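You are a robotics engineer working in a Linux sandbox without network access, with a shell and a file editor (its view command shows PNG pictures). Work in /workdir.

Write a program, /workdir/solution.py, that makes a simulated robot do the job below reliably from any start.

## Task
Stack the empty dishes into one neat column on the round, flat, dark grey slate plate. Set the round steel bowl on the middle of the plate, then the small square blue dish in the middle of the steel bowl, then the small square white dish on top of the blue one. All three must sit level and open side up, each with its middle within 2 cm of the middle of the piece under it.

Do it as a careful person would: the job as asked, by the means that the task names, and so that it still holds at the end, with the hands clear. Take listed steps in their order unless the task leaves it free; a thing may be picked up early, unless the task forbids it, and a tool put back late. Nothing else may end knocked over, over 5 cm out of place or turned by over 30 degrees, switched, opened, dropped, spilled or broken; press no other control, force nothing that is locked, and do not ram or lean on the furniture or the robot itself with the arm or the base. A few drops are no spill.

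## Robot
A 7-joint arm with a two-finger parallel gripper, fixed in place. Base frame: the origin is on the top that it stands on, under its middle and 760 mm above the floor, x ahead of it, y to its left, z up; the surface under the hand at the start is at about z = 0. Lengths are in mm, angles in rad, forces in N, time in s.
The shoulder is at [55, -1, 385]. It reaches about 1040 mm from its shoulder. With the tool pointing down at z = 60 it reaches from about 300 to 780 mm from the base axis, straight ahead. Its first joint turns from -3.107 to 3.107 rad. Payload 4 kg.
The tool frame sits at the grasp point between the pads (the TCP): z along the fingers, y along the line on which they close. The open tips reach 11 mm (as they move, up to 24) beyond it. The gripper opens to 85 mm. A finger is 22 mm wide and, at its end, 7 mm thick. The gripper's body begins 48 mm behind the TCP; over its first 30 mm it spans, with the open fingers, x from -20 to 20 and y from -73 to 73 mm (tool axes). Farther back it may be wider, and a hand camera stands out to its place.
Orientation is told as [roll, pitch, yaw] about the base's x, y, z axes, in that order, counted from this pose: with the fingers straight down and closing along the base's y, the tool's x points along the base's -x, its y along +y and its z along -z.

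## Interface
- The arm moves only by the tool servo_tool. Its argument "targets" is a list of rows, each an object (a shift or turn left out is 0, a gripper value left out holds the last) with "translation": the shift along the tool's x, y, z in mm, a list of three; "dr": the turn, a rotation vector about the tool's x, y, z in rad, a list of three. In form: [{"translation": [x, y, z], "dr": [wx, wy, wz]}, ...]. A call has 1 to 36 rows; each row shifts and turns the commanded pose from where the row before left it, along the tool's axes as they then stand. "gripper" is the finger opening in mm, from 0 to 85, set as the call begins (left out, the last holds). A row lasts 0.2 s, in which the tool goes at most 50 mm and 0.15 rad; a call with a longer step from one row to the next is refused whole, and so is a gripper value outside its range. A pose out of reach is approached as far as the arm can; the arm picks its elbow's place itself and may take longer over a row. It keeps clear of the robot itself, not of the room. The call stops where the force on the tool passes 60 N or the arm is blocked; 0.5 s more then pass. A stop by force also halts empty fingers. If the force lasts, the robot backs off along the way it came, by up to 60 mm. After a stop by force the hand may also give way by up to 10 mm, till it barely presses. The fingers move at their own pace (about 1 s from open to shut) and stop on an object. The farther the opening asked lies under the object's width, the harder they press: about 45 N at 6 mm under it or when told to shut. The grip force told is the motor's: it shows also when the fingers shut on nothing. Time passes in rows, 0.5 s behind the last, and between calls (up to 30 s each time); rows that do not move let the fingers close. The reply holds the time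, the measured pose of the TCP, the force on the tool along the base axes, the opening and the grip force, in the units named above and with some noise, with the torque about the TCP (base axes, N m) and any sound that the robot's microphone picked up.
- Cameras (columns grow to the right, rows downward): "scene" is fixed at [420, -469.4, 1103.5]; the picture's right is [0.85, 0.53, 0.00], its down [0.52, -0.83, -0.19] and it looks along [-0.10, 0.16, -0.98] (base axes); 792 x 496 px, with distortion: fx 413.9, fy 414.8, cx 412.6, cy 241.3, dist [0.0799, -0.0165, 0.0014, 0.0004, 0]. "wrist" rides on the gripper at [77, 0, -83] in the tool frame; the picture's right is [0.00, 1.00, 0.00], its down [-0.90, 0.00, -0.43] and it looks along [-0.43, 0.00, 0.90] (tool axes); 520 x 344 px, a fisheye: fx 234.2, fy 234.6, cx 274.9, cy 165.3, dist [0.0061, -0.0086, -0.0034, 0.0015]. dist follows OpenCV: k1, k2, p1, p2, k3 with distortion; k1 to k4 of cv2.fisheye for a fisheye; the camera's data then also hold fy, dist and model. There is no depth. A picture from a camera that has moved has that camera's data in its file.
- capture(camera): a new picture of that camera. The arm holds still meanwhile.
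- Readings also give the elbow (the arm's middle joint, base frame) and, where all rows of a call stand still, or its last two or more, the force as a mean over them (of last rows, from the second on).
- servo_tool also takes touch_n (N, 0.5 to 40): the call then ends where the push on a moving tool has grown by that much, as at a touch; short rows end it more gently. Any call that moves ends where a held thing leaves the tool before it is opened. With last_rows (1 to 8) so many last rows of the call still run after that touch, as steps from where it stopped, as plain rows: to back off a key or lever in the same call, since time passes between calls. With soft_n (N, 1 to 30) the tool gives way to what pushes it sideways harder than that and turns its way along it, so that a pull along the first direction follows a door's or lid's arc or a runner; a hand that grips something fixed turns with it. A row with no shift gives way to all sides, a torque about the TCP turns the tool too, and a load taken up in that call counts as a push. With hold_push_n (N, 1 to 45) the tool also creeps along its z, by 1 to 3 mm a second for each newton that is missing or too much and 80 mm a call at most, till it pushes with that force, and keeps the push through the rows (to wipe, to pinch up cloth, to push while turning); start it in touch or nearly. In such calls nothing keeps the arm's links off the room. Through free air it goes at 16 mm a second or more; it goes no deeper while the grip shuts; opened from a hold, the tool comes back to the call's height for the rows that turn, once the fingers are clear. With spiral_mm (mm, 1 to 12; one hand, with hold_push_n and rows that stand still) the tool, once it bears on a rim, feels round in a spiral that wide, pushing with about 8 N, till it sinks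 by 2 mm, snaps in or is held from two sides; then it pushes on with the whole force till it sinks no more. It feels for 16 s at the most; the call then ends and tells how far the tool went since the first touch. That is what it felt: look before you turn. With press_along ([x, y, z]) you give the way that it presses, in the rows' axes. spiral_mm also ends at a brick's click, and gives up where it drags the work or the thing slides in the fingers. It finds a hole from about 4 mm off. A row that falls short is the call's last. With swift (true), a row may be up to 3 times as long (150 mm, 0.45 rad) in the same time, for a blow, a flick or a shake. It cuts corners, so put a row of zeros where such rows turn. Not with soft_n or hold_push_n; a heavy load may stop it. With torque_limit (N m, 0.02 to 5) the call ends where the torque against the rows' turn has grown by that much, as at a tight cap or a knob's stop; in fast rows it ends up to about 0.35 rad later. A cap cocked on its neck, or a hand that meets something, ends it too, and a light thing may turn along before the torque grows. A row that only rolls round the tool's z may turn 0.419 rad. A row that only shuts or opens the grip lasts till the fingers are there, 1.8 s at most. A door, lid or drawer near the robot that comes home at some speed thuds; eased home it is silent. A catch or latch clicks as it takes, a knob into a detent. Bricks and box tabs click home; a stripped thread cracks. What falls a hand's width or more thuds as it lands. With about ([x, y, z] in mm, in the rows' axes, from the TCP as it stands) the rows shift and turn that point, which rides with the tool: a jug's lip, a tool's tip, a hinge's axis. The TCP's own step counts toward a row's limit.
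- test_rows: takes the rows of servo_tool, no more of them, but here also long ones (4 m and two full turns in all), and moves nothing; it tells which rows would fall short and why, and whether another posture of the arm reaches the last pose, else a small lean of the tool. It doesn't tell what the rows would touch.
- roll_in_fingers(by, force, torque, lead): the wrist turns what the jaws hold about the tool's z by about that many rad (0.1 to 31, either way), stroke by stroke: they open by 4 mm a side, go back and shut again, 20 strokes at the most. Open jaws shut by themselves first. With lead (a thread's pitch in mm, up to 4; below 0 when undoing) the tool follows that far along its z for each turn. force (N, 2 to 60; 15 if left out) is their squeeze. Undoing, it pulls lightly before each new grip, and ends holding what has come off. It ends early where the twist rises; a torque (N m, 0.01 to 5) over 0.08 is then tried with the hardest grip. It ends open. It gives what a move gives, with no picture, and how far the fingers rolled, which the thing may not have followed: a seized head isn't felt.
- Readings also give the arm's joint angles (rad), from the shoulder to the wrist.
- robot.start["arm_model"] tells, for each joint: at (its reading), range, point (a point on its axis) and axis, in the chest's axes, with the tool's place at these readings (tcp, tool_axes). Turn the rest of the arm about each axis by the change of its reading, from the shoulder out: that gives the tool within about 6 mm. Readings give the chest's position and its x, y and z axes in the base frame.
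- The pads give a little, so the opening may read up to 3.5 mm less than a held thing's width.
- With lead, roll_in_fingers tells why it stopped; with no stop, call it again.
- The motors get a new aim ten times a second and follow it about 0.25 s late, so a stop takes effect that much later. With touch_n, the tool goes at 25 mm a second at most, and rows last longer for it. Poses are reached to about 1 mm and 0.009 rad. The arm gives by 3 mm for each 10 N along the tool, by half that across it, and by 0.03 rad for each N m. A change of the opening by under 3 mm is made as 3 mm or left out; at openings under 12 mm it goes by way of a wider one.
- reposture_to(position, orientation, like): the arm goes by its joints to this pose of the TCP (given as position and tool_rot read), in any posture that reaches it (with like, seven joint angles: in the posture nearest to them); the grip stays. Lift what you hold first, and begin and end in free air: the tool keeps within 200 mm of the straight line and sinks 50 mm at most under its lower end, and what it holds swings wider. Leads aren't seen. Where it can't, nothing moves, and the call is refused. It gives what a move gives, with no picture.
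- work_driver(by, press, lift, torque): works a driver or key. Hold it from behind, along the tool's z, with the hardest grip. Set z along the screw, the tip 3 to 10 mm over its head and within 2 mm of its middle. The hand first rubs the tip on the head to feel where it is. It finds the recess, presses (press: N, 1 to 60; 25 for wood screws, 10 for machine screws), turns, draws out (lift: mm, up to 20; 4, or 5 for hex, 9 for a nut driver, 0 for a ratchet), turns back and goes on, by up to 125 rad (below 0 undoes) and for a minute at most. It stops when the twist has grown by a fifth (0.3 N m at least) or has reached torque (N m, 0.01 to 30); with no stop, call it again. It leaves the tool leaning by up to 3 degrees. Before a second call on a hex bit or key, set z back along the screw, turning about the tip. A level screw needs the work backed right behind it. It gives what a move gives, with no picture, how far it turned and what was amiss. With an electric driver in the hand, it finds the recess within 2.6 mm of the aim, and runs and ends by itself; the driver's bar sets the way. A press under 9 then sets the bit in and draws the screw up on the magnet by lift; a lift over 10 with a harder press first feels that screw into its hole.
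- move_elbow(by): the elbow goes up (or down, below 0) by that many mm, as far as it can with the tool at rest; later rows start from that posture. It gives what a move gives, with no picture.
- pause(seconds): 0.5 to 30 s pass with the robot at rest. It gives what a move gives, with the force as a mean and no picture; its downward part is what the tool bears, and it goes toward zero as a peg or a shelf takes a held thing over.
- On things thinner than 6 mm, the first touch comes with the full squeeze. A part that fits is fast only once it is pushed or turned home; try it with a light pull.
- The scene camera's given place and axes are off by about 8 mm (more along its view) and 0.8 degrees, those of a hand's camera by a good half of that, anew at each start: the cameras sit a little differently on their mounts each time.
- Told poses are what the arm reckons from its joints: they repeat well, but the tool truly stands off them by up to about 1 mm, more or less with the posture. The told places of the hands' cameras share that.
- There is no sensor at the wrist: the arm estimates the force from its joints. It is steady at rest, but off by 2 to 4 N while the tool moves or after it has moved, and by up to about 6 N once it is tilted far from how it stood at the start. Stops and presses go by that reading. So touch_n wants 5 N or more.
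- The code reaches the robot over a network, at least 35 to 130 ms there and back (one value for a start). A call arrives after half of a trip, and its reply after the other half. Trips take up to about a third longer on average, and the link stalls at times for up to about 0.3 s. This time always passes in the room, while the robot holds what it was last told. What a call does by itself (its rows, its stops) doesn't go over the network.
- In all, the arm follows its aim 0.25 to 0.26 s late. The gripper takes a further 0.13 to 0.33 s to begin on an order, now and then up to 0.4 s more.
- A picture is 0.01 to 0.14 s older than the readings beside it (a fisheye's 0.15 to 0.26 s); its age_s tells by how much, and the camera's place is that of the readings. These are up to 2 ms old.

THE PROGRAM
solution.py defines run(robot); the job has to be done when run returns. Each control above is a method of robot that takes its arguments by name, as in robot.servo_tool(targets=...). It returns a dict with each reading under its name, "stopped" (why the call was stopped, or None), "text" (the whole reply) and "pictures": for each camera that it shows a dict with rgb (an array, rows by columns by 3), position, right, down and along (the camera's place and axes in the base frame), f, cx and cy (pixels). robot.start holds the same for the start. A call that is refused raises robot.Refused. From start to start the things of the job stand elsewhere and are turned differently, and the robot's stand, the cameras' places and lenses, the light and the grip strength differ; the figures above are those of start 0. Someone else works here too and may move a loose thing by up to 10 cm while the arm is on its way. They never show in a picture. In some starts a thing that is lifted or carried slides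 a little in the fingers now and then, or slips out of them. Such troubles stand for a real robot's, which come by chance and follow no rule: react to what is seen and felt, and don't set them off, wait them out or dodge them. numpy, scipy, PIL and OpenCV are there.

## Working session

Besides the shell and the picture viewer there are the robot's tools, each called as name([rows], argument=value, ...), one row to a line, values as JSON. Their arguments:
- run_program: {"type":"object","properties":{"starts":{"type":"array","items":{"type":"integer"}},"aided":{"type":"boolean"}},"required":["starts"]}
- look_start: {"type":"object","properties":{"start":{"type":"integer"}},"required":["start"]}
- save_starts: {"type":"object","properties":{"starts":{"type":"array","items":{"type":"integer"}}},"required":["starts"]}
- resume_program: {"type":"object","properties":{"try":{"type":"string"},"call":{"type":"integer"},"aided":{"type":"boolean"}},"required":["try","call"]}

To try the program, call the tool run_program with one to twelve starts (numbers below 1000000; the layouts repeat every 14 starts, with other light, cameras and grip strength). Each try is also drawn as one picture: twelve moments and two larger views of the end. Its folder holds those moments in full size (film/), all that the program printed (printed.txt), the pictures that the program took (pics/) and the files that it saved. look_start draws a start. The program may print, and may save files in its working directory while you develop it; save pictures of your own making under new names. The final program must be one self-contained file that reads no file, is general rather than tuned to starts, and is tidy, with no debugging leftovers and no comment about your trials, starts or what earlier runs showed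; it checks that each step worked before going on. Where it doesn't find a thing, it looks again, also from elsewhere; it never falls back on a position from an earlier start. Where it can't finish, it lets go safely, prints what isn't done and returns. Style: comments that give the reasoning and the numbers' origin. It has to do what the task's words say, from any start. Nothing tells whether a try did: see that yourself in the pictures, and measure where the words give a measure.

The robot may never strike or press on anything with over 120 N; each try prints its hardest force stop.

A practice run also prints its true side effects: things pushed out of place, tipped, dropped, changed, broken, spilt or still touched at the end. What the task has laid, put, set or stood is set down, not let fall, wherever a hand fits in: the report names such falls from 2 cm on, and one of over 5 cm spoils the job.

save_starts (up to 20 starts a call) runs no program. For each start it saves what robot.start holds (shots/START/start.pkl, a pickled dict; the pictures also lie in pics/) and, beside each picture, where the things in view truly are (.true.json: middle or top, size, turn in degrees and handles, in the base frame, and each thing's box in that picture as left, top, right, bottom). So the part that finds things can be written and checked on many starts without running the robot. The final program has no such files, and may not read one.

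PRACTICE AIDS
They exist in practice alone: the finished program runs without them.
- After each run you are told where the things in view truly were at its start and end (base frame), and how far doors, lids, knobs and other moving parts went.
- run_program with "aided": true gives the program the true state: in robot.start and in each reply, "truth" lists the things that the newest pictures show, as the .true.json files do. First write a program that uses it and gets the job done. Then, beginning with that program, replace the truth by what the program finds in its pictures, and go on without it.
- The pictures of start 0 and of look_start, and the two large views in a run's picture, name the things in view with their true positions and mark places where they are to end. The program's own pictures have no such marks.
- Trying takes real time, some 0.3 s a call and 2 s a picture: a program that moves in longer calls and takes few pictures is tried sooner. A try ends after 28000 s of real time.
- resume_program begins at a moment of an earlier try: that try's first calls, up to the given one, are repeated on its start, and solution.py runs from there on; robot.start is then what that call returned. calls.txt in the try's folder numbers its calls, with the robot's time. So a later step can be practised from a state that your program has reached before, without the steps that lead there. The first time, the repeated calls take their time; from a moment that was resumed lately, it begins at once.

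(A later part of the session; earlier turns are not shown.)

View /tmp/s.png

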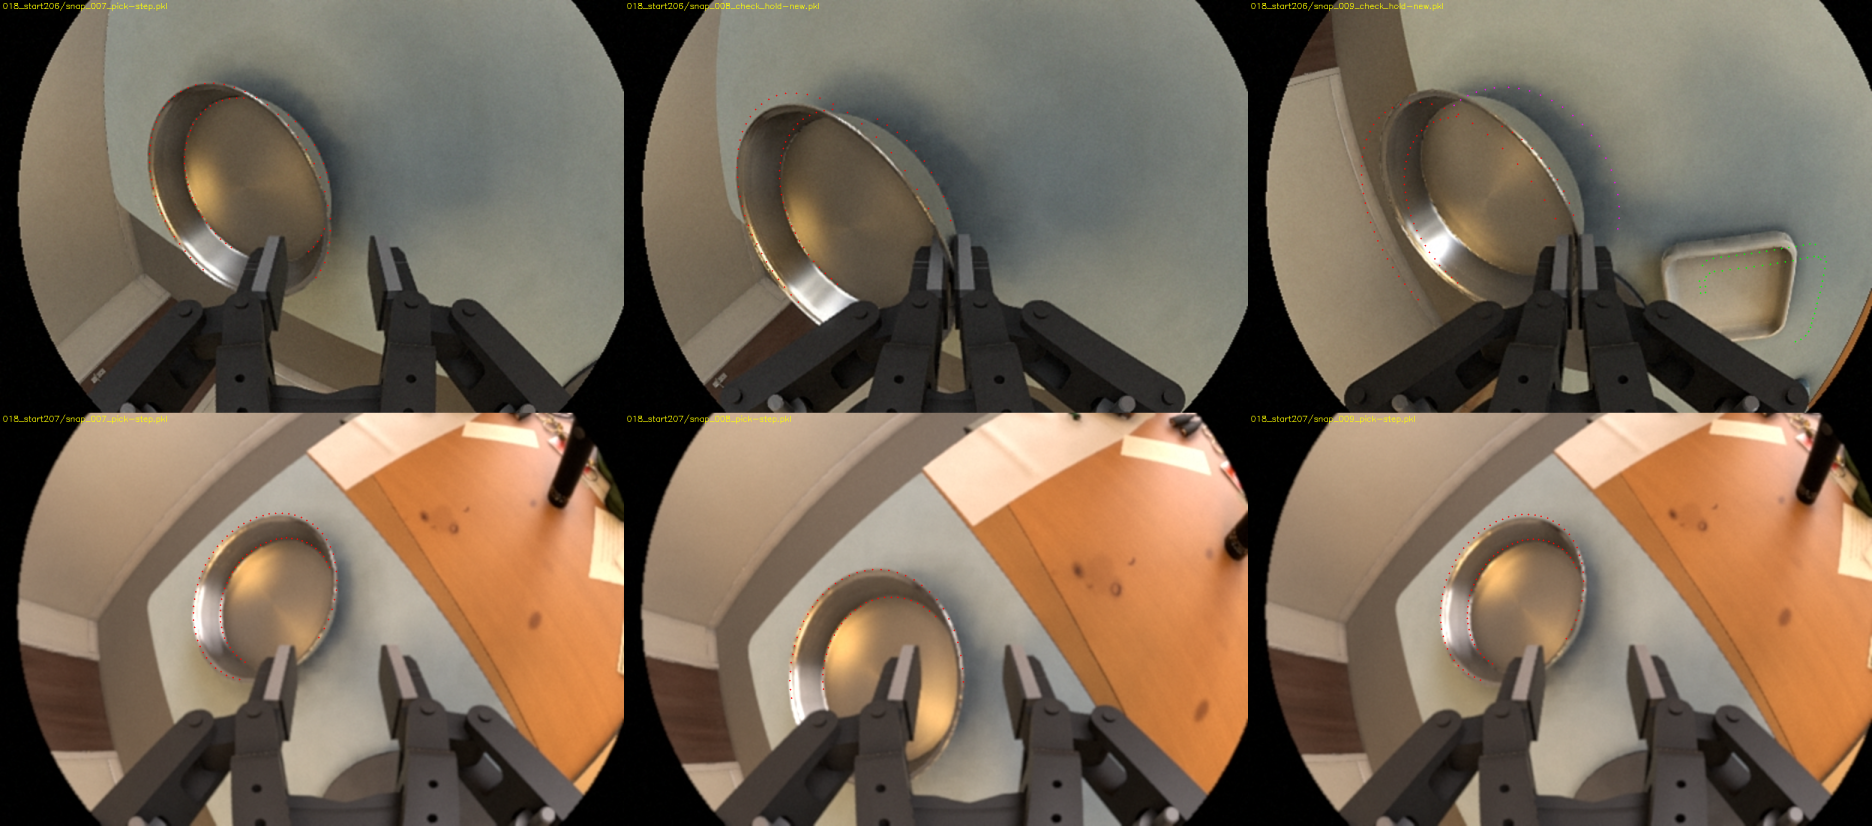

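```bash
cd /workdir/dev; wc -l p*.py; cat mk.sh; cat p0_head.py p1_vision.py
```

```text
  108 p0_head.py
  322 p1_vision.py
  235 p2_plan.py
  143 p3_drive.py
  470 p4_task.py
  204 p4_task_aided.py
   98 p5_debug.py
   34 prof.py
 1614 total
#!/bin/bash
# mk.sh [final | debug [fake slips]]
cd /workdir/dev
cat p0_head.py p1_vision.py p2_plan.py p3_drive.py p4_task.py > /workdir/solution.py
if [ "$1" = debug ]; then sed "s/^FAKE_SLIPS = 0/FAKE_SLIPS = ${2:-0}/" p5_debug.py >> /workdir/solution.py; fi
python -m pyflakes /workdir/solution.py 2>/dev/null; python -c "exec(open('/workdir/solution.py').read())"; wc -l /workdir/solution.py
"""Stack the steel bowl, the blue dish and the white dish on the slate plate.

Lengths are in mm and angles in rad. A pose is a 4x4 matrix in the base frame;
a thing's own frame has its origin under its middle, with z up.
"""
from collections import namedtuple
from functools import lru_cache

import cv2
import numpy as np
from scipy.spatial.transform import Rotation

# The things, as measured: half the width over the rim, the radius of its
# corners (the same for a round thing), the rim's height, the height of the
# floor inside, and the wall's thickness and outward lean.
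Shape = namedtuple("Shape", "half corner height floor wall flare")
SHAPES = {
    "plate": Shape(75.0, 75.0, 6.0, 6.0, 0.0, 0.0),
    "bowl": Shape(74.5, 74.5, 42.0, 14.0, 3.0, np.radians(21)),
    "blue": Shape(40.0, 10.0, 14.0, 4.0, 4.0, 0.0),
    "white": Shape(40.0, 10.0, 14.0, 4.0, 4.0, 0.0),
}
SQUARE = ("blue", "white")
UNDER = {"bowl": "plate", "blue": "bowl", "white": "blue"}


class Trouble(Exception):
    """A step did not work out; the text says how."""


class Lost(Trouble):
    """A thing is nowhere to be seen, so that trying again is of no use."""


# ------------------------------------------------------------------ geometry

def rot(vector):
    """Rotation matrices from rotation vectors."""
    return Rotation.from_rotvec(vector).as_matrix()


def rotvec(matrix):
    return Rotation.from_matrix(matrix).as_rotvec()


def frame(axes, origin):
    """Poses from rotation matrices and origins (either may be a stack)."""
    axes, origin = np.asarray(axes, float), np.asarray(origin, float)
    pose = np.zeros(np.broadcast_shapes(axes.shape[:-2], origin.shape[:-1]) + (4, 4))
    pose[..., :3, :3], pose[..., :3, 3], pose[..., 3, 3] = axes, origin, 1
    return pose


def upright(origin, yaw=0.0):
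    return frame(rot(np.multiply.outer(yaw, [0, 0, 1.0])), origin)


def shift(x=0.0, y=0.0, z=0.0):
    return frame(np.eye(3), [x, y, z])


def apply(pose, points):
    """Points carried along by a pose, or by each of a stack of poses."""
    return points @ np.swapaxes(pose[..., :3, :3], -1, -2) + pose[..., None, :3, 3]


def wrap(angle, period=2 * np.pi):
    return (angle + period / 2) % period - period / 2


def yaw_of(pose):
    return np.arctan2(pose[..., 1, 0], pose[..., 0, 0])


def tilt_of(pose):
    return np.arccos(np.clip(pose[..., 2, 2], -1, 1))


def apart(a, b):
    """Level distance between two poses."""
    return np.linalg.norm(a[..., :2, 3] - b[..., :2, 3], axis=-1)


def close(a, b):
    """Whether a plan made for one pose still serves for the other."""
    return apart(a, b) < 12 and np.linalg.norm(rotvec(a[:3, :3].T @ b[:3, :3])) < 0.15


def outside(xy, half, corner):
    """Signed distance from a square with round corners about the origin."""
    d = np.abs(xy) - (np.asarray(half) - corner)
    return np.linalg.norm(np.maximum(d, 0), axis=-1) + np.minimum(d.max(-1), 0) - corner


def outline(half, corner, count=96):
    """Evenly spaced points and outward normals of such a square."""
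    flat = half - corner
    quarter = 2 * flat + corner * np.pi / 2
    side, s = np.divmod((np.arange(count) + 0.5) * 4 * quarter / count, quarter)
    angle = np.clip((s - flat) / corner, 0, np.pi / 2)
    normal = np.c_[np.cos(angle), np.sin(angle), np.zeros(count)]
    point = corner * normal
    point[:, 0] += np.minimum(flat, quarter - s)
    point[:, 1] += np.minimum(flat, s)
    turn = rot(np.outer(side * np.pi / 2, [0, 0, 1]))
    return np.einsum("nij,nj->ni", turn, point), np.einsum("nij,nj->ni", turn, normal)


# -------------------------------------------------------------------- seeing

# The rings that show as sharp edges, read off pictures: half width, height, and
# the range of slopes of the line of sight (positive: from outside the wall) in
# which a ring stands out against something behind it.
DISH_RINGS = [(39.8, 13.5, -9, 0.15), (36.5, 13.5, -0.2, 9), (39.0, 4.0, 0.15, 9)]
RINGS = {
    "plate": [(75.0, 6.0, -9, 0.1), (75.0, 2.0, 0.1, 9)],
    "bowl": [(75.0, 42.0, -9, 9), (63.0, 14.5, -9, 0.2), (62.3, 9.0, 0.45, 9)],
    "blue": DISH_RINGS,
    "white": DISH_RINGS,
}
# Brightness, red against blue, and green against both, from R, G and B.
OPPONENT = np.array([[1 / 3, 1 / 3, 1 / 3], [1, 0, -1], [-0.5, 1, -0.5]], np.float32)


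@lru_cache
def ring_points(name, count):
    """Points on a thing's rings, their outward normals and their ranges of slope."""
    shape, rings = SHAPES[name], np.array(RINGS[name])
    point, normal = outline(shape.half, shape.corner, count)
    points = [point + (half - shape.half) * normal + [0, 0, z] for half, z in rings[:, :2]]
    return np.concatenate(points), np.tile(normal, (len(rings), 1)), np.repeat(rings[:, 2:], count, 0).T


def hidden_by(name, points, eye):
    """Which points a thing hides from the eye, both given in the thing's frame.

    A point inside it shows only through its opening; any other is hidden where
    its ray passes the outline of the rim or of the foot.
    """
    shape, z = SHAPES[name], points[..., 2]

    def beside(level):
        level = np.maximum(level, z)
        share = (level - z) / np.maximum(eye[..., 2] - z, 1e-3)
        xy = (points + (eye - points) * share[..., None])[..., :2]
        return outside(xy, shape.half, shape.corner) + (shape.height - level) * np.tan(shape.flare)

    top, foot = beside(shape.height), beside(0.0)
    within = (foot < -1) & (z > shape.floor - 2)
    return (z < shape.height - 2) & np.where(within, top > -shape.wall, (top < 0.5) | (foot < -1))


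def sample(image, uv):
    """Bilinear samples of an image at pixels given as complex numbers; 0 outside."""
    flat = uv.reshape(-1, uv.shape[-1])
    out = cv2.remap(image, flat.real.astype(np.float32), flat.imag.astype(np.float32), cv2.INTER_LINEAR)
    return out.reshape(uv.shape + image.shape[2:])


def edge_field(rgb, usable):
    """Thin edges as two channels: the cosine and sine of twice their direction.

    Doubling the angle makes dark-to-light and light-to-dark alike, and lets
    clutter average to nothing. An edge counts by how far it stands out from
    the slope 2 pixels aside, which drops soft shadows, and as one at the most.
    """
    smooth, light = cv2.GaussianBlur(rgb, (0, 0), 0.7), cv2.GaussianBlur(rgb, (0, 0), 5)
    slope = (cv2.Sobel(smooth, -1, 1, 0) + 1j * cv2.Sobel(smooth, -1, 0, 1)) / (8 * light)
    tensor = ((slope @ OPPONENT.T) ** 2).sum(-1) + 1e-12
    steep = np.sqrt(np.abs(tensor)).astype(np.float32)
    rows, columns = np.indices(steep.shape)
    across = np.sqrt(tensor) / steep
    aside = [sample(steep, columns + 1j * rows + step * across) for step in (1, -1, 2, -2)]
    crest = usable & (steep >= aside[0]) & (steep >= aside[1])
    power = crest * np.maximum(steep - (aside[2] + aside[3]) / 2, 0) ** 2
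    field = across ** 2 * power / (power + (0.005 + np.median(steep[usable])) ** 2)
    return np.dstack([field.real, field.imag]).astype(np.float32)


def agreement(edges, uv, normal):
    """How well the edges at pixels agree with the normals there, from -1 to 1."""
    found = sample(edges, uv)
    return found[..., 0] * (normal ** 2).real + found[..., 1] * (normal ** 2).imag


class View:
    """One picture: its camera, colours and edges."""

    def __init__(self, picture, correction=np.eye(4), tool=None, gap=0.0):
        self.lens = picture
        axes = np.column_stack([picture[key] for key in ("right", "down", "along")])
        self.told = frame(rot(rotvec(axes)), picture["position"])
        self.pose = self.told @ correction
        # In logarithms a colour cast or the light's strength is a mere offset.
        self.rgb = picture["rgb"].astype(np.float32) + 16
        self.colour = np.log(self.rgb) @ OPPONENT.T
        usable = np.ones(self.colour.shape[:2], bool) if tool is None else self.past_fingers(tool, gap)
        self.usable = usable.astype(np.float32)
        self.edges = edge_field(self.rgb, usable)
        self.blurred = 5 * cv2.GaussianBlur(self.edges, (0, 0), 2)

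    def past_fingers(self, tool, gap):
        """Pixels inside the fisheye's circle (1.12 rad) that the gripper does not cover.

        Rays are met with the plane of the fingers' near faces, x = 11 mm in the
        tool frame, on which the outline of pads and links was measured.
        """
        rows, columns = np.indices(self.colour.shape[:2])
        d = (columns - self.lens["cx"] + 1j * (rows - self.lens["cy"])) / self.lens["f"]
        level = d * np.sinc(np.abs(d) / np.pi)
        camera = np.linalg.inv(tool) @ self.pose
        rays = np.dstack([level.real, level.imag, np.cos(np.abs(d))]) @ camera[:3, :3].T
        met = camera[:3, 3] + rays * (11 - camera[0, 3]) / np.minimum(rays[..., :1], -1e-3)
        y, back = np.abs(met[..., 1]), TIP - gap ** 2 / 600 - met[..., 2]
        pads = (back > -3) & (y > gap / 3 - 5) & (y < gap / 2 + 17)
        links = (back > 33) & (y < gap / 2 + 0.9 * back)
        return (np.abs(d) < 1.09) & ~pads & ~links

    def pixels(self, points):
        """Pixels (column + 1j * row) of points in the camera's frame."""
        k, x, y, z = self.lens["dist"], points[..., 0], points[..., 1], points[..., 2]
        if self.lens["model"] == "fisheye":
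            r = np.hypot(x, y) + 1e-9
            angle = np.minimum(np.arctan2(r, z), 1.4)
            scale = angle * np.polyval([*k[::-1], 1], angle ** 2) / r
            x, y = x * scale, y * scale
        else:
            x, y = x / np.maximum(z, 1), y / np.maximum(z, 1)
            rr = x * x + y * y
            scale = np.polyval([k[4], k[1], k[0], 1], np.minimum(rr, 2))
            x, y = (x * scale + 2 * k[2] * x * y + k[3] * (rr + 2 * x * x),
                    y * scale + 2 * k[3] * x * y + k[2] * (rr + 2 * y * y))
        return self.lens["cx"] + self.lens["f"] * x + 1j * (self.lens["cy"] + self.lens["fy"] * y)

    def project(self, points):
        return self.pixels(apply(np.linalg.inv(self.pose), points))

    def shows(self, points, uv, blockers):
        """Which points are in the picture and hidden by none of blockers, a list of (name, pose)."""
        shown = sample(self.usable, uv) > 0.9
        for name, pose in blockers:
            back = np.linalg.inv(pose)
            shown &= ~hidden_by(name, apply(back, points), apply(back, self.pose[None, :3, 3]))
        return shown

    def trace(self, name, poses, blockers, count):
        """Pixels and normals of a thing's rings at each pose, and which of them show."""
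        points, normals, (least, most) = ring_points(name, count)
        world = apply(poses, points)
        uv = self.project(world)
        along = self.project(apply(poses, points + np.cross([0, 0, 1.0], normals))) - uv
        sight = apply(np.linalg.inv(poses), self.pose[None, :3, 3]) - points
        slope = (sight * normals).sum(-1) / np.maximum(sight[..., 2], 1e-3)
        shown = self.shows(world, uv, blockers) & (slope > least) & (slope < most)
        return uv, 1j * along / (np.abs(along) + 1e-9), shown


def twist(values):
    """Poses from shifts (the first three values) and rotation vectors."""
    return frame(rot(values[..., 3:]), values[..., :3])


def fit(sights, place, values, widths):
    """Pull model rings onto nearby edges; returns the values and the support.

    sights lists (view, name, blockers); place turns a stack of values into a
    stack of poses for each sight. The values are scaled so that each is
    expected within about 1, which holds those that the edges leave open. widths
    is how far (pixels) each round looks across a ring.

    The support is the share of the shown rings that lies on edges, as a
    geometric mean over the thing's four sides: so the corner of a book, which
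    matches two sides well, does not pass for a dish. It is less where little shows.
    """
    nudges = np.r_[np.zeros((1, len(values))), 1e-3 * np.eye(len(values))]
    for width in widths:
        offsets = np.linspace(-2.5, 2.5, 1 + 2 * int(5 * width)) * width
        normal_matrix, pull = np.eye(len(values)), -values
        found, counts = np.zeros(4), np.zeros(4)
        for (view, name, blockers), poses in zip(sights, place(values + nudges)):
            uv, normal, shown = view.trace(name, poses, blockers, 64)
            uv, normal = uv[:, shown[0]], normal[0, shown[0]]
            if not len(normal):
                continue
            strength = agreement(view.edges, uv[0, :, None] + offsets * normal[:, None], normal[:, None])
            strength = np.maximum(strength, 0) * np.exp(-0.5 * (offsets / width) ** 2)
            miss = strength ** 4 @ offsets / ((strength ** 4).sum(1) + 1e-9)
            slope = ((uv[1:] - uv[0]) / normal).real / 1e-3
            weight = strength.max(1) / (2 * width) ** 2
            normal_matrix += slope * weight @ slope.T
            pull = pull + slope * weight @ miss
            side = (np.flatnonzero(shown[0]) + 8) // 16 % 4
            found += np.bincount(side, strength.max(1), 4)
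            counts += np.bincount(side, minlength=4)
        values = values + np.linalg.solve(normal_matrix, pull)
    share = np.exp(counts @ np.log((found + 0.1) / (counts + 1)) / max(counts.sum(), 1))
    return values, share * counts.sum() / (counts.sum() + 30 * len(sights))


def about(pose, spread, pivot=None):
    """A placing function: pose, shifted and turned by spread in the pivot's frame."""
    pivot = pose if pivot is None else pivot
    return lambda values: pivot @ twist(values * spread) @ np.linalg.inv(pivot) @ pose


def fallen(middle):
    """A placing function for a thing that fell at middle and may lean on another.

    Its low edge rests on the table or at most some 35 mm higher, on the stack.
    """
    def place(values):
        lean = values[:, 3:5] * 0.35
        height = np.abs(values[:, 2]) * 18 + 40 * np.sin(np.linalg.norm(lean, axis=1))
        origin = np.c_[middle + values[:, :2] * 30, height]
        return frame(rot(np.c_[lean, 0 * height]), origin) @ upright([0, 0, 0], values[:, 5] * 0.6)
    return place


def locate(views, name, place, blockers=(), rounds=1, tries=600):
    """The pose among place(values) that fits the views best, and its support.

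    Scattered values are rated on blurred edges; in further rounds the best
    tenth of them is scattered again, more narrowly. The best few are fitted.
    """
    random = np.random.default_rng(0)
    values = random.normal(size=(tries, 6))
    for scatter in np.geomspace(0.4, 0.05, rounds):
        rating, poses = 0, place(values)
        for view in views:
            uv, normal, shown = view.trace(name, poses, blockers, 32)
            rating += (agreement(view.blurred, uv, normal) * shown).sum(1) / (shown.sum(1) + 10)
        best = values[np.argsort(-rating)[:tries // 10]]
        values = np.repeat(best, 10, 0) + scatter * random.normal(size=values.shape)
    fits = [fit([(view, name, blockers) for view in views], lambda v: [place(v)] * len(views),
                start, [3, 2, 2, 1.5, 1, 1, 1]) for start in [np.zeros(6), *best[:6]]]
    values, support = max(fits, key=lambda f: f[1] - 0.003 * f[0] @ f[0])
    return place(values[None])[0], support


def search(view, name, middle, reach, level=0.0):
    """Level poses within reach of middle whose rim matches edges, the best first.

    The picture is redrawn as seen from straight above at the rim's height,
    where the rim has its true size, and compared with it at every place and turn.
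    """
    shape, step = SHAPES[name], 2.5
    span = np.arange(-reach - 100, reach + 100, step)
    x, y = np.meshgrid(middle[0] + span, middle[1] + span)
    uv = view.project(np.dstack([x, y, np.full(x.shape, level + shape.height)]))
    usable = sample(view.usable, uv) > 0.99
    if not usable.any():
        return []
    edges = 2.5 * cv2.GaussianBlur(edge_field(sample(view.rgb, uv) + 1, usable), (0, 0), 1)
    yaws = np.radians(np.arange(0, 90, 6)) if name in SQUARE else [0.0]
    points, normals = outline(shape.half - shape.wall / 3, shape.corner, 160)
    size, scores = int(80 / step), []
    for yaw in yaws:
        cells = size + np.round(apply(upright([0, 0, 0], yaw), points) / step).astype(int)
        doubled = ((normals[:, 0] + 1j * normals[:, 1]) * np.exp(1j * yaw)) ** 2
        rim = np.zeros((2 * size + 1, 2 * size + 1, 2), np.float32)
        np.add.at(rim, (cells[:, 1], cells[:, 0]), np.c_[doubled.real, doubled.imag] / len(points))
        scores.append(sum(cv2.filter2D(edges[..., i], -1, rim[..., i]) for i in (0, 1)))
    score, turn = np.max(scores, 0), np.argmax(scores, 0)
    peaks = (score == cv2.dilate(score, np.ones((13, 13)))) & (score > 0.1)
    peaks &= np.hypot(x - middle[0], y - middle[1]) < reach
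    return [(score[i, j], upright([x[i, j], y[i, j], level], yaws[turn[i, j]]))
            for i, j in np.argwhere(peaks)[np.argsort(-score[peaks])]]


def colours(view, name, pose, offsets, z, blockers=()):
    """The colours that show on outlines at offsets from a thing's rim, at height z."""
    shape = SHAPES[name]
    point, normal = outline(shape.half, shape.corner, 48)
    points = apply(pose, np.concatenate([point + offset * normal + [0, 0, z] for offset in offsets]))
    uv = view.project(points)
    return sample(view.colour, uv)[view.shows(points, uv, blockers)]


def inside_colour(view, name, pose, blockers=()):
    shape = SHAPES[name]
    seen = colours(view, name, pose, shape.half * np.array([-0.1, -0.3, -0.6]), shape.floor, blockers)
    return np.median(seen, 0) if len(seen) > 10 else None


def around_colours(view, name, pose, blockers=()):
    return colours(view, name, pose, [12, 20], 0, blockers)


def palette_of(view, plate):
    """A camera's colours of the grey plate and of the top around it."""
    return inside_colour(view, "plate", plate), np.median(around_colours(view, "plate", plate), 0)


def suits(view, name, pose, palette, blockers=()):
    """Whether the colours at a pose, as far as they show, are the thing's own.

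    The plate is 0.6 darker than the top around it (in log units). Against its
    grey, the bowl is 0.3 or more lighter, and the warmth below is about -0.2
    on the blue dish and +0.2 on the white one.
    """
    inside = inside_colour(view, name, pose, blockers)
    if inside is None:
        return True
    if name == "plate":
        around = around_colours(view, name, pose, blockers)
        return len(around) > 10 and np.median(around[:, 0]) - inside[0] > 0.3
    light, red, _ = inside - palette[0]
    warmth = red + 0.25 * (light - 0.5)
    return {"bowl": light > 0.15, "blue": warmth < 0, "white": warmth > 0}[name]


def survey(view, name, palette):
    """The likeliest pose of a thing anywhere in the arm's reach, and its rating.

    Edges count most; standing on a top like that around the plate counts too,
    which sets the thing apart from look-alikes among the desk's clutter.
    """
    best = None, 0.0
    for score, pose in search(view, name, [0, 0], 1150)[:12]:
        place = about(pose, [3, 3, 0, 0, 0, 0.05])
        values, support = fit([(view, name, ())], lambda v: [place(v)], np.zeros(6), [1.5, 1, 1])
        pose = place(values)
        around = around_colours(view, name, pose)
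        if len(around) > 30 and suits(view, name, pose, palette):
            ground = np.median(around, 0) if name == "plate" else palette[1]
            alike = np.exp(-0.5 * (((around - ground) / [0.35, 0.15, 0.04]) ** 2).sum(1)).sum() / 96
            best = max(best, (pose, support + (score + alike) / 2), key=lambda b: b[1])
    return best
```

```bash
cd /workdir/dev; cat p2_plan.py p3_drive.py
```

```text
# ------------------------------------------------------------------ planning

TIP = 24.0  # the shut fingers end this far beyond the TCP
# Balls (x, y, z, radius in the tool frame) that enclose the hand: its body,
# the fingers' links, the camera, the housing above it and the box opposite.
HAND = np.array([
    [0, 0, -245, 45], [0, 0, -185, 43], [0, 0, -125, 42], [0, 0, -85, 38],
    [0, 38, -52, 23], [0, -38, -52, 23], [84, 0, -95, 22], [55, 0, -95, 16],
    [60, 30, -160, 22], [60, -30, -160, 22], [-52, 0, -100, 22]], float)
# The robot's stand, measured in pictures: a slab that overhangs a round foot,
# and a mast with a camera head, which the first joint must not swing through.
SLAB_MIDDLE, SLAB_HALF = np.array([19.0, 44.0, 86.0]), np.array([108.0, 173.0, 15.0])
FOOT_RADIUS = 106.0
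MAST, MAST_RADIUS = np.array([-55.0, 152.0]), 36.0
HEAD_MIDDLE, HEAD_HALF = np.array([-32.0, 140.0, 795.0]), np.array([36.0, 55.0, 48.0])
# Changes of bearing above this lead round the stand and over other things.
WIDE_SWING = 1.2
OVER_SLAB = 125.0  # a height at which a held thing clears the slab


def finger_balls(gap):
    """Balls along both fingers at an opening, in the tool frame."""
    return np.array([[x, side * (gap / 2 + r - 2), z, r] for side in (1, -1)
                     for x in (6, -6) for z, r in ((TIP - 6, 6), (2, 7), (-16, 11))], float)


def stand_distance(points):
    slab, head = outside(points - SLAB_MIDDLE, SLAB_HALF, 0), outside(points - HEAD_MIDDLE, HEAD_HALF, 0)
    foot = np.maximum(np.linalg.norm(points[..., :2], axis=-1) - FOOT_RADIUS,
                      points[..., 2] - SLAB_MIDDLE[2])
    mast = np.linalg.norm(points[..., :2] - MAST, axis=-1) - MAST_RADIUS
    mast = np.maximum(mast, SLAB_MIDDLE[2] - points[..., 2])
    return np.minimum.reduce([slab, foot, mast, head])


def thing_distance(points, name, pose):
    """Distance from a thing as a solid block; for the bowl, from its wall alone."""
    shape = SHAPES[name]
    local = (points - pose[:3, 3]) @ pose[:3, :3]
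    above = local[..., 2] - shape.height
    side = outside(local[..., :2], shape.half, shape.corner)
    if name == "bowl":
        side = side - np.minimum(above, 0) * np.tan(shape.flare)
        side = np.abs(side + shape.wall / 2) - shape.wall / 2
    return np.where((side > 0) & (above > 0), np.hypot(side, above), np.maximum(side, above))


class Arm:
    """The arm's kinematics; every method works on a stack of postures."""

    def __init__(self, start):
        model = start["arm_model"]
        chest = frame(np.transpose(start["chest axes"]), start["chest position"])
        self.at = np.array(model["at"])
        self.low, self.high = np.array(model["range"]).T
        self.points = apply(chest, np.array(model["point"]))
        axes = np.array(model["axis"]) @ chest[:3, :3].T
        self.axes = axes / np.linalg.norm(axes, axis=1, keepdims=True)
        self.tool = chest @ frame(rot(rotvec(np.transpose(model["tool_axes"]))), model["tcp"])
        self.pivot = self.points[0, :2]
        self.hand_length = np.linalg.norm(self.tool[:3, 3] - self.points[5])

    def forward(self, q):
        """The joints' points and axes and the tool's pose."""
        turn, offset = np.tile(np.eye(3), (len(q), 1, 1)), np.zeros((len(q), 3))
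        points, axes = np.empty((len(q), 7, 3)), np.empty((len(q), 7, 3))
        for j in range(7):
            points[:, j], axes[:, j] = turn @ self.points[j] + offset, turn @ self.axes[j]
            turn = turn @ rot(np.outer(q[:, j] - self.at[j], self.axes[j]))
            offset = points[:, j] - turn @ self.points[j]
        return points, axes, frame(turn, offset) @ self.tool

    def bearing(self, xy):
        """Angle about the first joint, with its jump placed at the mast."""
        d, mast = xy - self.pivot, MAST - self.pivot
        back = np.arctan2(mast[1], mast[0]) - np.pi
        return back + wrap(np.arctan2(d[..., 1], d[..., 0]) - back)

    def solve(self, poses, q, steps, settle=0.0):
        """Damped least squares from q on; returns the postures and their misses.

        The spare freedom keeps joints off their ends and, with settle, the
        elbow up. A radian counts as 300 mm, the length of the hand.
        """
        for step in range(steps + 1):
            points, axes, tool = self.forward(q)
            error = np.c_[(poses[:, :3, 3] - tool[:, :3, 3]) / 300,
                          rotvec(poses[:, :3, :3] @ np.swapaxes(tool[:, :3, :3], 1, 2))]
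            if step == steps:
                return q, 300 * np.linalg.norm(error, axis=1)
            jac_t = np.concatenate([np.cross(axes, tool[:, None, :3, 3] - points) / 300, axes], 2)
            jac = np.swapaxes(jac_t, 1, 2)
            pull = 0.15 * (np.exp((self.low - q) / 0.2) - np.exp((q - self.high) / 0.2))
            pull[:, 3] = 0
            pull[:, [2, 4]] -= settle * q[:, [2, 4]] * [1, 0.15]
            pull *= step < steps - 2
            error = error - np.einsum("nij,nj->ni", jac, pull)
            dq = pull + (jac_t @ np.linalg.solve(jac @ jac_t + 2e-4 * np.eye(6), error[..., None]))[..., 0]
            dq /= np.maximum(1, np.abs(dq).max(1, keepdims=True) / 0.3)
            q = np.clip(q + dq, self.low + 0.03, self.high - 0.03)

    def natural(self, poses):
        """Elbow-up postures for tool poses, and their misses."""
        wrist = poses[:, :3, 3] - self.hand_length * poses[:, :3, 2]
        bearing = self.bearing(wrist[:, :2])
        q = np.tile([0, 0.7, 0, 1.7, 0, 0.7, 0.0], (len(poses), 1))
        q[:, 0] = np.maximum(bearing, self.low[0] + 0.3)
        q[:, 6] = wrap(yaw_of(poses) - bearing)
        q, _ = self.solve(poses, q, 24, settle=0.3)
        return self.solve(poses, q, 6)

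    def track(self, paths, q):
        """Postures along paths (path, step, 4, 4) that begin at q, and the worst misses."""
        q = np.broadcast_to(q, (len(paths), 7))
        postures, worst = [], np.zeros(len(paths))
        for step in range(paths.shape[1]):
            q, miss = self.solve(paths[:, step], q, 4)
            postures.append(q)
            worst = np.maximum(worst, miss)
        return np.stack(postures, 1), worst

    def clearance(self, q, gap, things):
        """Least distance of arm and hand from the table, the stand and things.

        things lists (name, pose). The fingers work within millimetres of them
        and of the table, so they are given 8 mm of credit.
        """
        points, axes, tool = self.forward(q)
        share = np.linspace(0.25, 1, 4)[:, None]
        shoulder, elbow, wrist = (points[:, j, None] for j in (1, 3, 5))
        fingers = finger_balls(gap)
        balls = np.concatenate([
            shoulder + share[1:] * (elbow - shoulder), elbow + share * (wrist - elbow),
            wrist + axes[:, 5, None] * [[45], [-45]],
            apply(tool, np.r_[HAND, fingers][:, :3])], 1)
        radii = np.r_[[55] * 3, [48] * 6, HAND[:, 3], fingers[:, 3]]
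        credit = np.r_[np.zeros(len(radii) - len(fingers)), np.full(len(fingers), 8.0)]
        room = np.minimum(stand_distance(balls), balls[..., 2] + 3 * credit)
        column = np.linalg.norm(balls[:, 4:, :2] - self.pivot, axis=-1) - 50
        room[:, 4:] = np.minimum(room[:, 4:], np.maximum(column, balls[:, 4:, 2] - shoulder[..., 2] - 50))
        for name, pose in things:
            room = np.minimum(room, thing_distance(balls, name, pose) + credit)
        return (room - radii).min(1)

    def strain(self, q, room):
        """Cost of postures: joints near their ends, a swung-out elbow, little room."""
        margin = np.minimum(q - self.low, self.high - q)
        scale = np.array([0.2, 0.15, 0.3, 0.1, 0.3, 0.15, 0.4])
        cost = 6 * np.exp(-margin / scale).sum(1) + 0.3 * q[:, 2] ** 2 + 0.1 * q[:, 4] ** 2
        return np.where(room > 6, cost + 6 * np.exp(-np.maximum(room, 0) / 10), np.inf)

    def rate(self, poses, gap, things):
        """Natural postures for tool poses and their costs (infinite: no way)."""
        q, miss = self.natural(poses)
        cost = self.strain(q, self.clearance(q, gap, things))
        return q, np.where(miss < 1, cost, np.inf)


def pinch(shape, roll, side):
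    """Tool pose, in a thing's frame, that pinches its wall on the +x side.

    The pads lie flat on the wall, so the thing hangs level. They may be rolled
    on it, which leans the hand along the wall for reach; side (+1 or -1) tells
    which finger is outside. The pads' (22 mm wide) lowest corner comes within
    0.6 mm of the floor, since a low wall offers little to hold, and the patch
    they cover is centred on the wall.
    """
    sin, cos = np.sin(shape.flare), np.cos(shape.flare)
    normal, down = side * np.array([cos, 0, -sin]), np.array([-sin, 0, -cos])
    axes = np.c_[np.cross(normal, down), normal, down] @ rot([0, roll, 0])
    bite = 0.4 * (shape.height - shape.floor)
    height = shape.floor + 0.6 + (bite * np.cos(roll) + 11 * abs(np.sin(roll))) * cos
    radius = shape.half - shape.wall / 2 - (shape.height - height) * sin / cos
    return frame(axes, np.array([radius, 0, height]) - (TIP - bite) * axes[:, 2])


def up_wall(name, grip, length):
    """A grip (the tool's pose in a thing's frame) drawn up along the pinched wall."""
    flare, pads = SHAPES[name].flare, (grip @ shift(z=TIP - 4))[:2, 3]
    return shift(*(length * np.sin(flare) * pads / np.linalg.norm(pads)), length * np.cos(flare)) @ grip


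def line(a, b, count):
    """Poses from a (left out) to b; both may be stacks. Steps are the last stack axis."""
    a, b = np.broadcast_arrays(a, b)
    turn = rotvec(np.swapaxes(a[..., :3, :3], -1, -2) @ b[..., :3, :3])
    return np.stack([frame(a[..., :3, :3] @ rot(s * turn), (1 - s) * a[..., :3, 3] + s * b[..., :3, 3])
                     for s in np.arange(1, count + 1) / count], -3)


def girth(name):
    """Radius of the circle that holds a thing."""
    shape = SHAPES[name]
    return (shape.half - shape.corner) * np.sqrt(2) + shape.corner


def lift_off(name, pose, things):
    """A thing's poses on a first small lift, out from under the slab or the bowl's rim."""
    middle = pose[:2, 3]
    corner = SLAB_MIDDLE[:2] + np.clip(middle - SLAB_MIDDLE[:2], -SLAB_HALF[:2], SLAB_HALF[:2])
    roofs = [(corner, 12.0)] + [(other[:2, 3], girth(kind) + 5) for kind, other in things
                                if kind == "bowl" and apart(pose, other) > girth(kind)]
    out = np.zeros(2)
    for point, radius in roofs:
        distance = max(np.linalg.norm(middle - point), 1e-6)
        out += (middle - point) / distance * max(0.0, girth(name) + radius - distance)
    return np.array([shift(z=5) @ pose, shift(*out, 18) @ pose])


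def carry_places(arm, name, start, goal, things, least):
    """Places for a held thing from over start to over goal.

    They follow an arc about the first joint at the height least, so that a slip
    is a short fall, and rise to pass 22 mm over other things, which allows for
    a sag in the fingers. On a wide swing the arc keeps to 270 mm (clear of the
    stand, short of the desk's things) and to a height above the stand's slab.
    """
    ends = np.array([start[:2, 3], goal[:2, 3]])
    radius, bearing = np.linalg.norm(ends - arm.pivot, axis=1), arm.bearing(ends)
    swing = abs(bearing[1] - bearing[0])
    s = np.linspace(0, 1, 48 if swing > WIDE_SWING else 24)
    r, b = np.interp(s, [0, 1], radius), np.interp(s, [0, 1], bearing)
    height = np.full(len(s), max(least, goal[2, 3] + 24))
    if swing > WIDE_SWING:
        r += (270 - r) * np.minimum(1, swing * np.minimum(s, 1 - s) / 0.4)
        height[np.minimum(s, 1 - s) * swing > 0.3] = OVER_SLAB
    places = arm.pivot + r[:, None] * np.c_[np.cos(b), np.sin(b)]
    for kind, pose in things:
        gap = np.linalg.norm(places - pose[:2, 3], axis=1) - girth(kind) - girth(name) - 10
        top = pose[2, 3] + SHAPES[kind].height + girth(kind) * np.sin(tilt_of(pose))
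        height = np.maximum(height, top + 22 - np.maximum(gap, 0))
    height = (height - np.linalg.norm(places - places[:, None], axis=-1)).max(1)
    return np.c_[places, height]


# -------------------------------------------------------------------- moving

TOOL_DOWN = np.diag([-1.0, 1.0, -1.0])
STILL = {"translation": [0, 0, 0], "dr": [0, 0, 0]}
# Largest step (mm, rad) in a row of 0.2 s: with an empty hand, with a load,
# close to other things, and when feeling for a touch.
BRISK, GENTLE, SLOW, CREEP = (45.0, 0.14), (24.0, 0.09), (12.0, 0.05), (4.0, 0.03)


class Driver:
    """Moves the arm along planned poses and checks that it got there."""

    def __init__(self, robot):
        self.robot, self.arm = robot, Arm(robot.start)
        self.heading = np.zeros(3)  # the way the hand went when it was last stopped
        self.note(robot.start)

    def note(self, reply):
        axes = Rotation.from_euler("xyz", reply["tool_rot"]).as_matrix() @ TOOL_DOWN
        self.pose = frame(axes, reply["position"])
        self.q = np.array(reply["joint angles"])
        self.gap = reply["finger_gap"]
        return reply["stopped"]

    def rows(self, poses):
        steps = np.linalg.inv(np.concatenate([[self.pose], poses[:-1]])) @ poses
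        return [{"translation": s[:3, 3].tolist(), "dr": rotvec(s[:3, :3]).tolist()} for s in steps]

    def legs(self, poses, pace):
        """Evenly timed poses along a path, in legs of one call that start and end softly."""
        poses = np.concatenate([[self.pose], np.reshape(poses, (-1, 4, 4))])
        steps = np.linalg.inv(poses[:-1]) @ poses[1:]
        turns = rotvec(steps[:, :3, :3])
        spans = 1e-6 + np.maximum(np.linalg.norm(steps[:, :3, 3], axis=1) / pace[0],
                                  np.linalg.norm(turns, axis=1) / pace[1])
        clock = np.r_[0, np.cumsum(spans)]
        count = int(np.ceil(1.3 * clock[-1] / 33))
        rows = int(np.ceil(1.3 * clock[-1] / count))
        u = np.arange(1, rows + 1) / rows
        u -= 0.3 * np.sin(2 * np.pi * u) / (2 * np.pi)
        for leg in range(count):
            time = (leg + u) * clock[-1] / count
            i = np.clip(np.searchsorted(clock, time) - 1, 0, len(spans) - 1)
            part = ((time - clock[i]) / spans[i])[:, None]
            yield poses[i] @ frame(rot(part * turns[i]), part * steps[i, :3, 3])

    def can_follow(self, poses):
        """Ask the robot whether its own choice of postures gets along a path."""
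        picks = np.unique(np.linspace(0, len(poses) - 1, 30).round().astype(int))
        return "short" not in self.robot.test_rows(targets=self.rows(poses[picks]))["text"]

    def follow(self, poses, pace, **options):
        """Go along poses. Two still rows let the hand settle for a picture."""
        for leg in list(self.legs(poses, pace)):
            stopped = self.note(self.robot.servo_tool(targets=self.rows(leg) + [STILL] * 2, **options))
            if stopped:
                way = np.gradient(np.concatenate([leg[:1], leg])[:, :3, 3], axis=0)[1:]
                way = way[np.argmin(np.linalg.norm(leg[:, :3, 3] - self.pose[:3, 3], axis=1))]
                self.heading = way / GENTLE[0]
                raise Trouble(stopped)
            miss = np.linalg.inv(self.pose) @ leg[-1]
            if np.linalg.norm(miss[:3, 3]) > 6 or np.linalg.norm(rotvec(miss[:3, :3])) > 0.05:
                raise Trouble("the arm fell short of a pose")

    def feel(self, goal, force, slack=2.0):
        """Creep to goal, stopping at a touch; returns how far from goal it ended.

        The force reading drifts in motion, so a touch more than slack short of
        the goal is tried once more: only a real one comes again.
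        """
        self.heading = np.zeros(3)
        for _ in range(2):
            for leg in list(self.legs(goal, CREEP)):
                stopped = self.note(self.robot.servo_tool(targets=self.rows(leg), touch_n=force))
                if stopped:
                    break
            short = np.linalg.norm(goal[:3, 3] - self.pose[:3, 3])
            if short < slack or "left the tool" in str(stopped):
                break
        return short

    def grip(self, gap):
        self.note(self.robot.servo_tool(targets=[STILL], gripper=gap))

    def holding(self):
        """Whether a wall is between the shut fingers: 3 to 5 mm, against 0 on nothing."""
        return 1.2 < self.gap < 10

    def reposture(self, q):
        pose = self.arm.forward(q[None])[2][0]
        angles = Rotation.from_matrix(pose[:3, :3] @ TOOL_DOWN).as_euler("xyz")
        try:
            stopped = self.note(self.robot.reposture_to(
                position=pose[:3, 3].tolist(), orientation=angles.tolist(), like=q.tolist()))
        except self.robot.Refused as refusal:
            raise Trouble(str(refusal))
        if stopped:
            raise Trouble(stopped)

    def travel(self, goal, gap, things):
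        """Take the empty hand to the posture goal, clear of the stand and things.

        The way is straight in the joints, which also unwinds the wrist: direct
        if there is room, else raised at both ends, and on a wide swing with the
        arm tucked in high and close to the stand.
        """
        arm, ends = self.arm, np.array([self.q, goal])
        poses = arm.forward(ends)[2]
        lifted = poses.copy()
        lifted[:, 2, 3] = np.maximum(poses[:, 2, 3], 220)
        raised = arm.solve(lifted, ends, 12)[0]
        tucked = np.array([[q[0], 0.1, 0, 2.1, 0, 0.95, q[6]] for q in ends])
        ways = [[], list(raised), [raised[0], *tucked, raised[1]]]
        if abs(ends[1, 0] - ends[0, 0]) > WIDE_SWING:
            ways = ways[2:]
        best = None
        for vias in ways:
            stops = [ends[0], *vias, ends[1]]
            path = np.concatenate([np.linspace(a, b, 2 + int(np.abs(b - a).max() / 0.06))[1:]
                                   for a, b in zip(stops, stops[1:])])
            room = arm.clearance(path, gap, things)
            spare = room.min() - min(30, room[0] - 3, room[-1] - 3)
            if best is None or spare > best[0]:
                best = spare, path, room.min()
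            if spare >= 0:
                break
        spare, path, room = best
        if room < 3 and spare < -10:
            raise Trouble("no clear way for the arm")
        poses = arm.forward(path)[2]
        if self.can_follow(poses):
            self.follow(poses, BRISK, gripper=gap)
        else:
            self.grip(gap)
            for q in path[::-8][::-1]:
                self.reposture(q)
        # The robot picks its elbow itself; set it right where it has strayed.
        if np.abs(self.q - goal)[[0, 2, 6]].max() > 0.7:
            self.reposture(goal)
```

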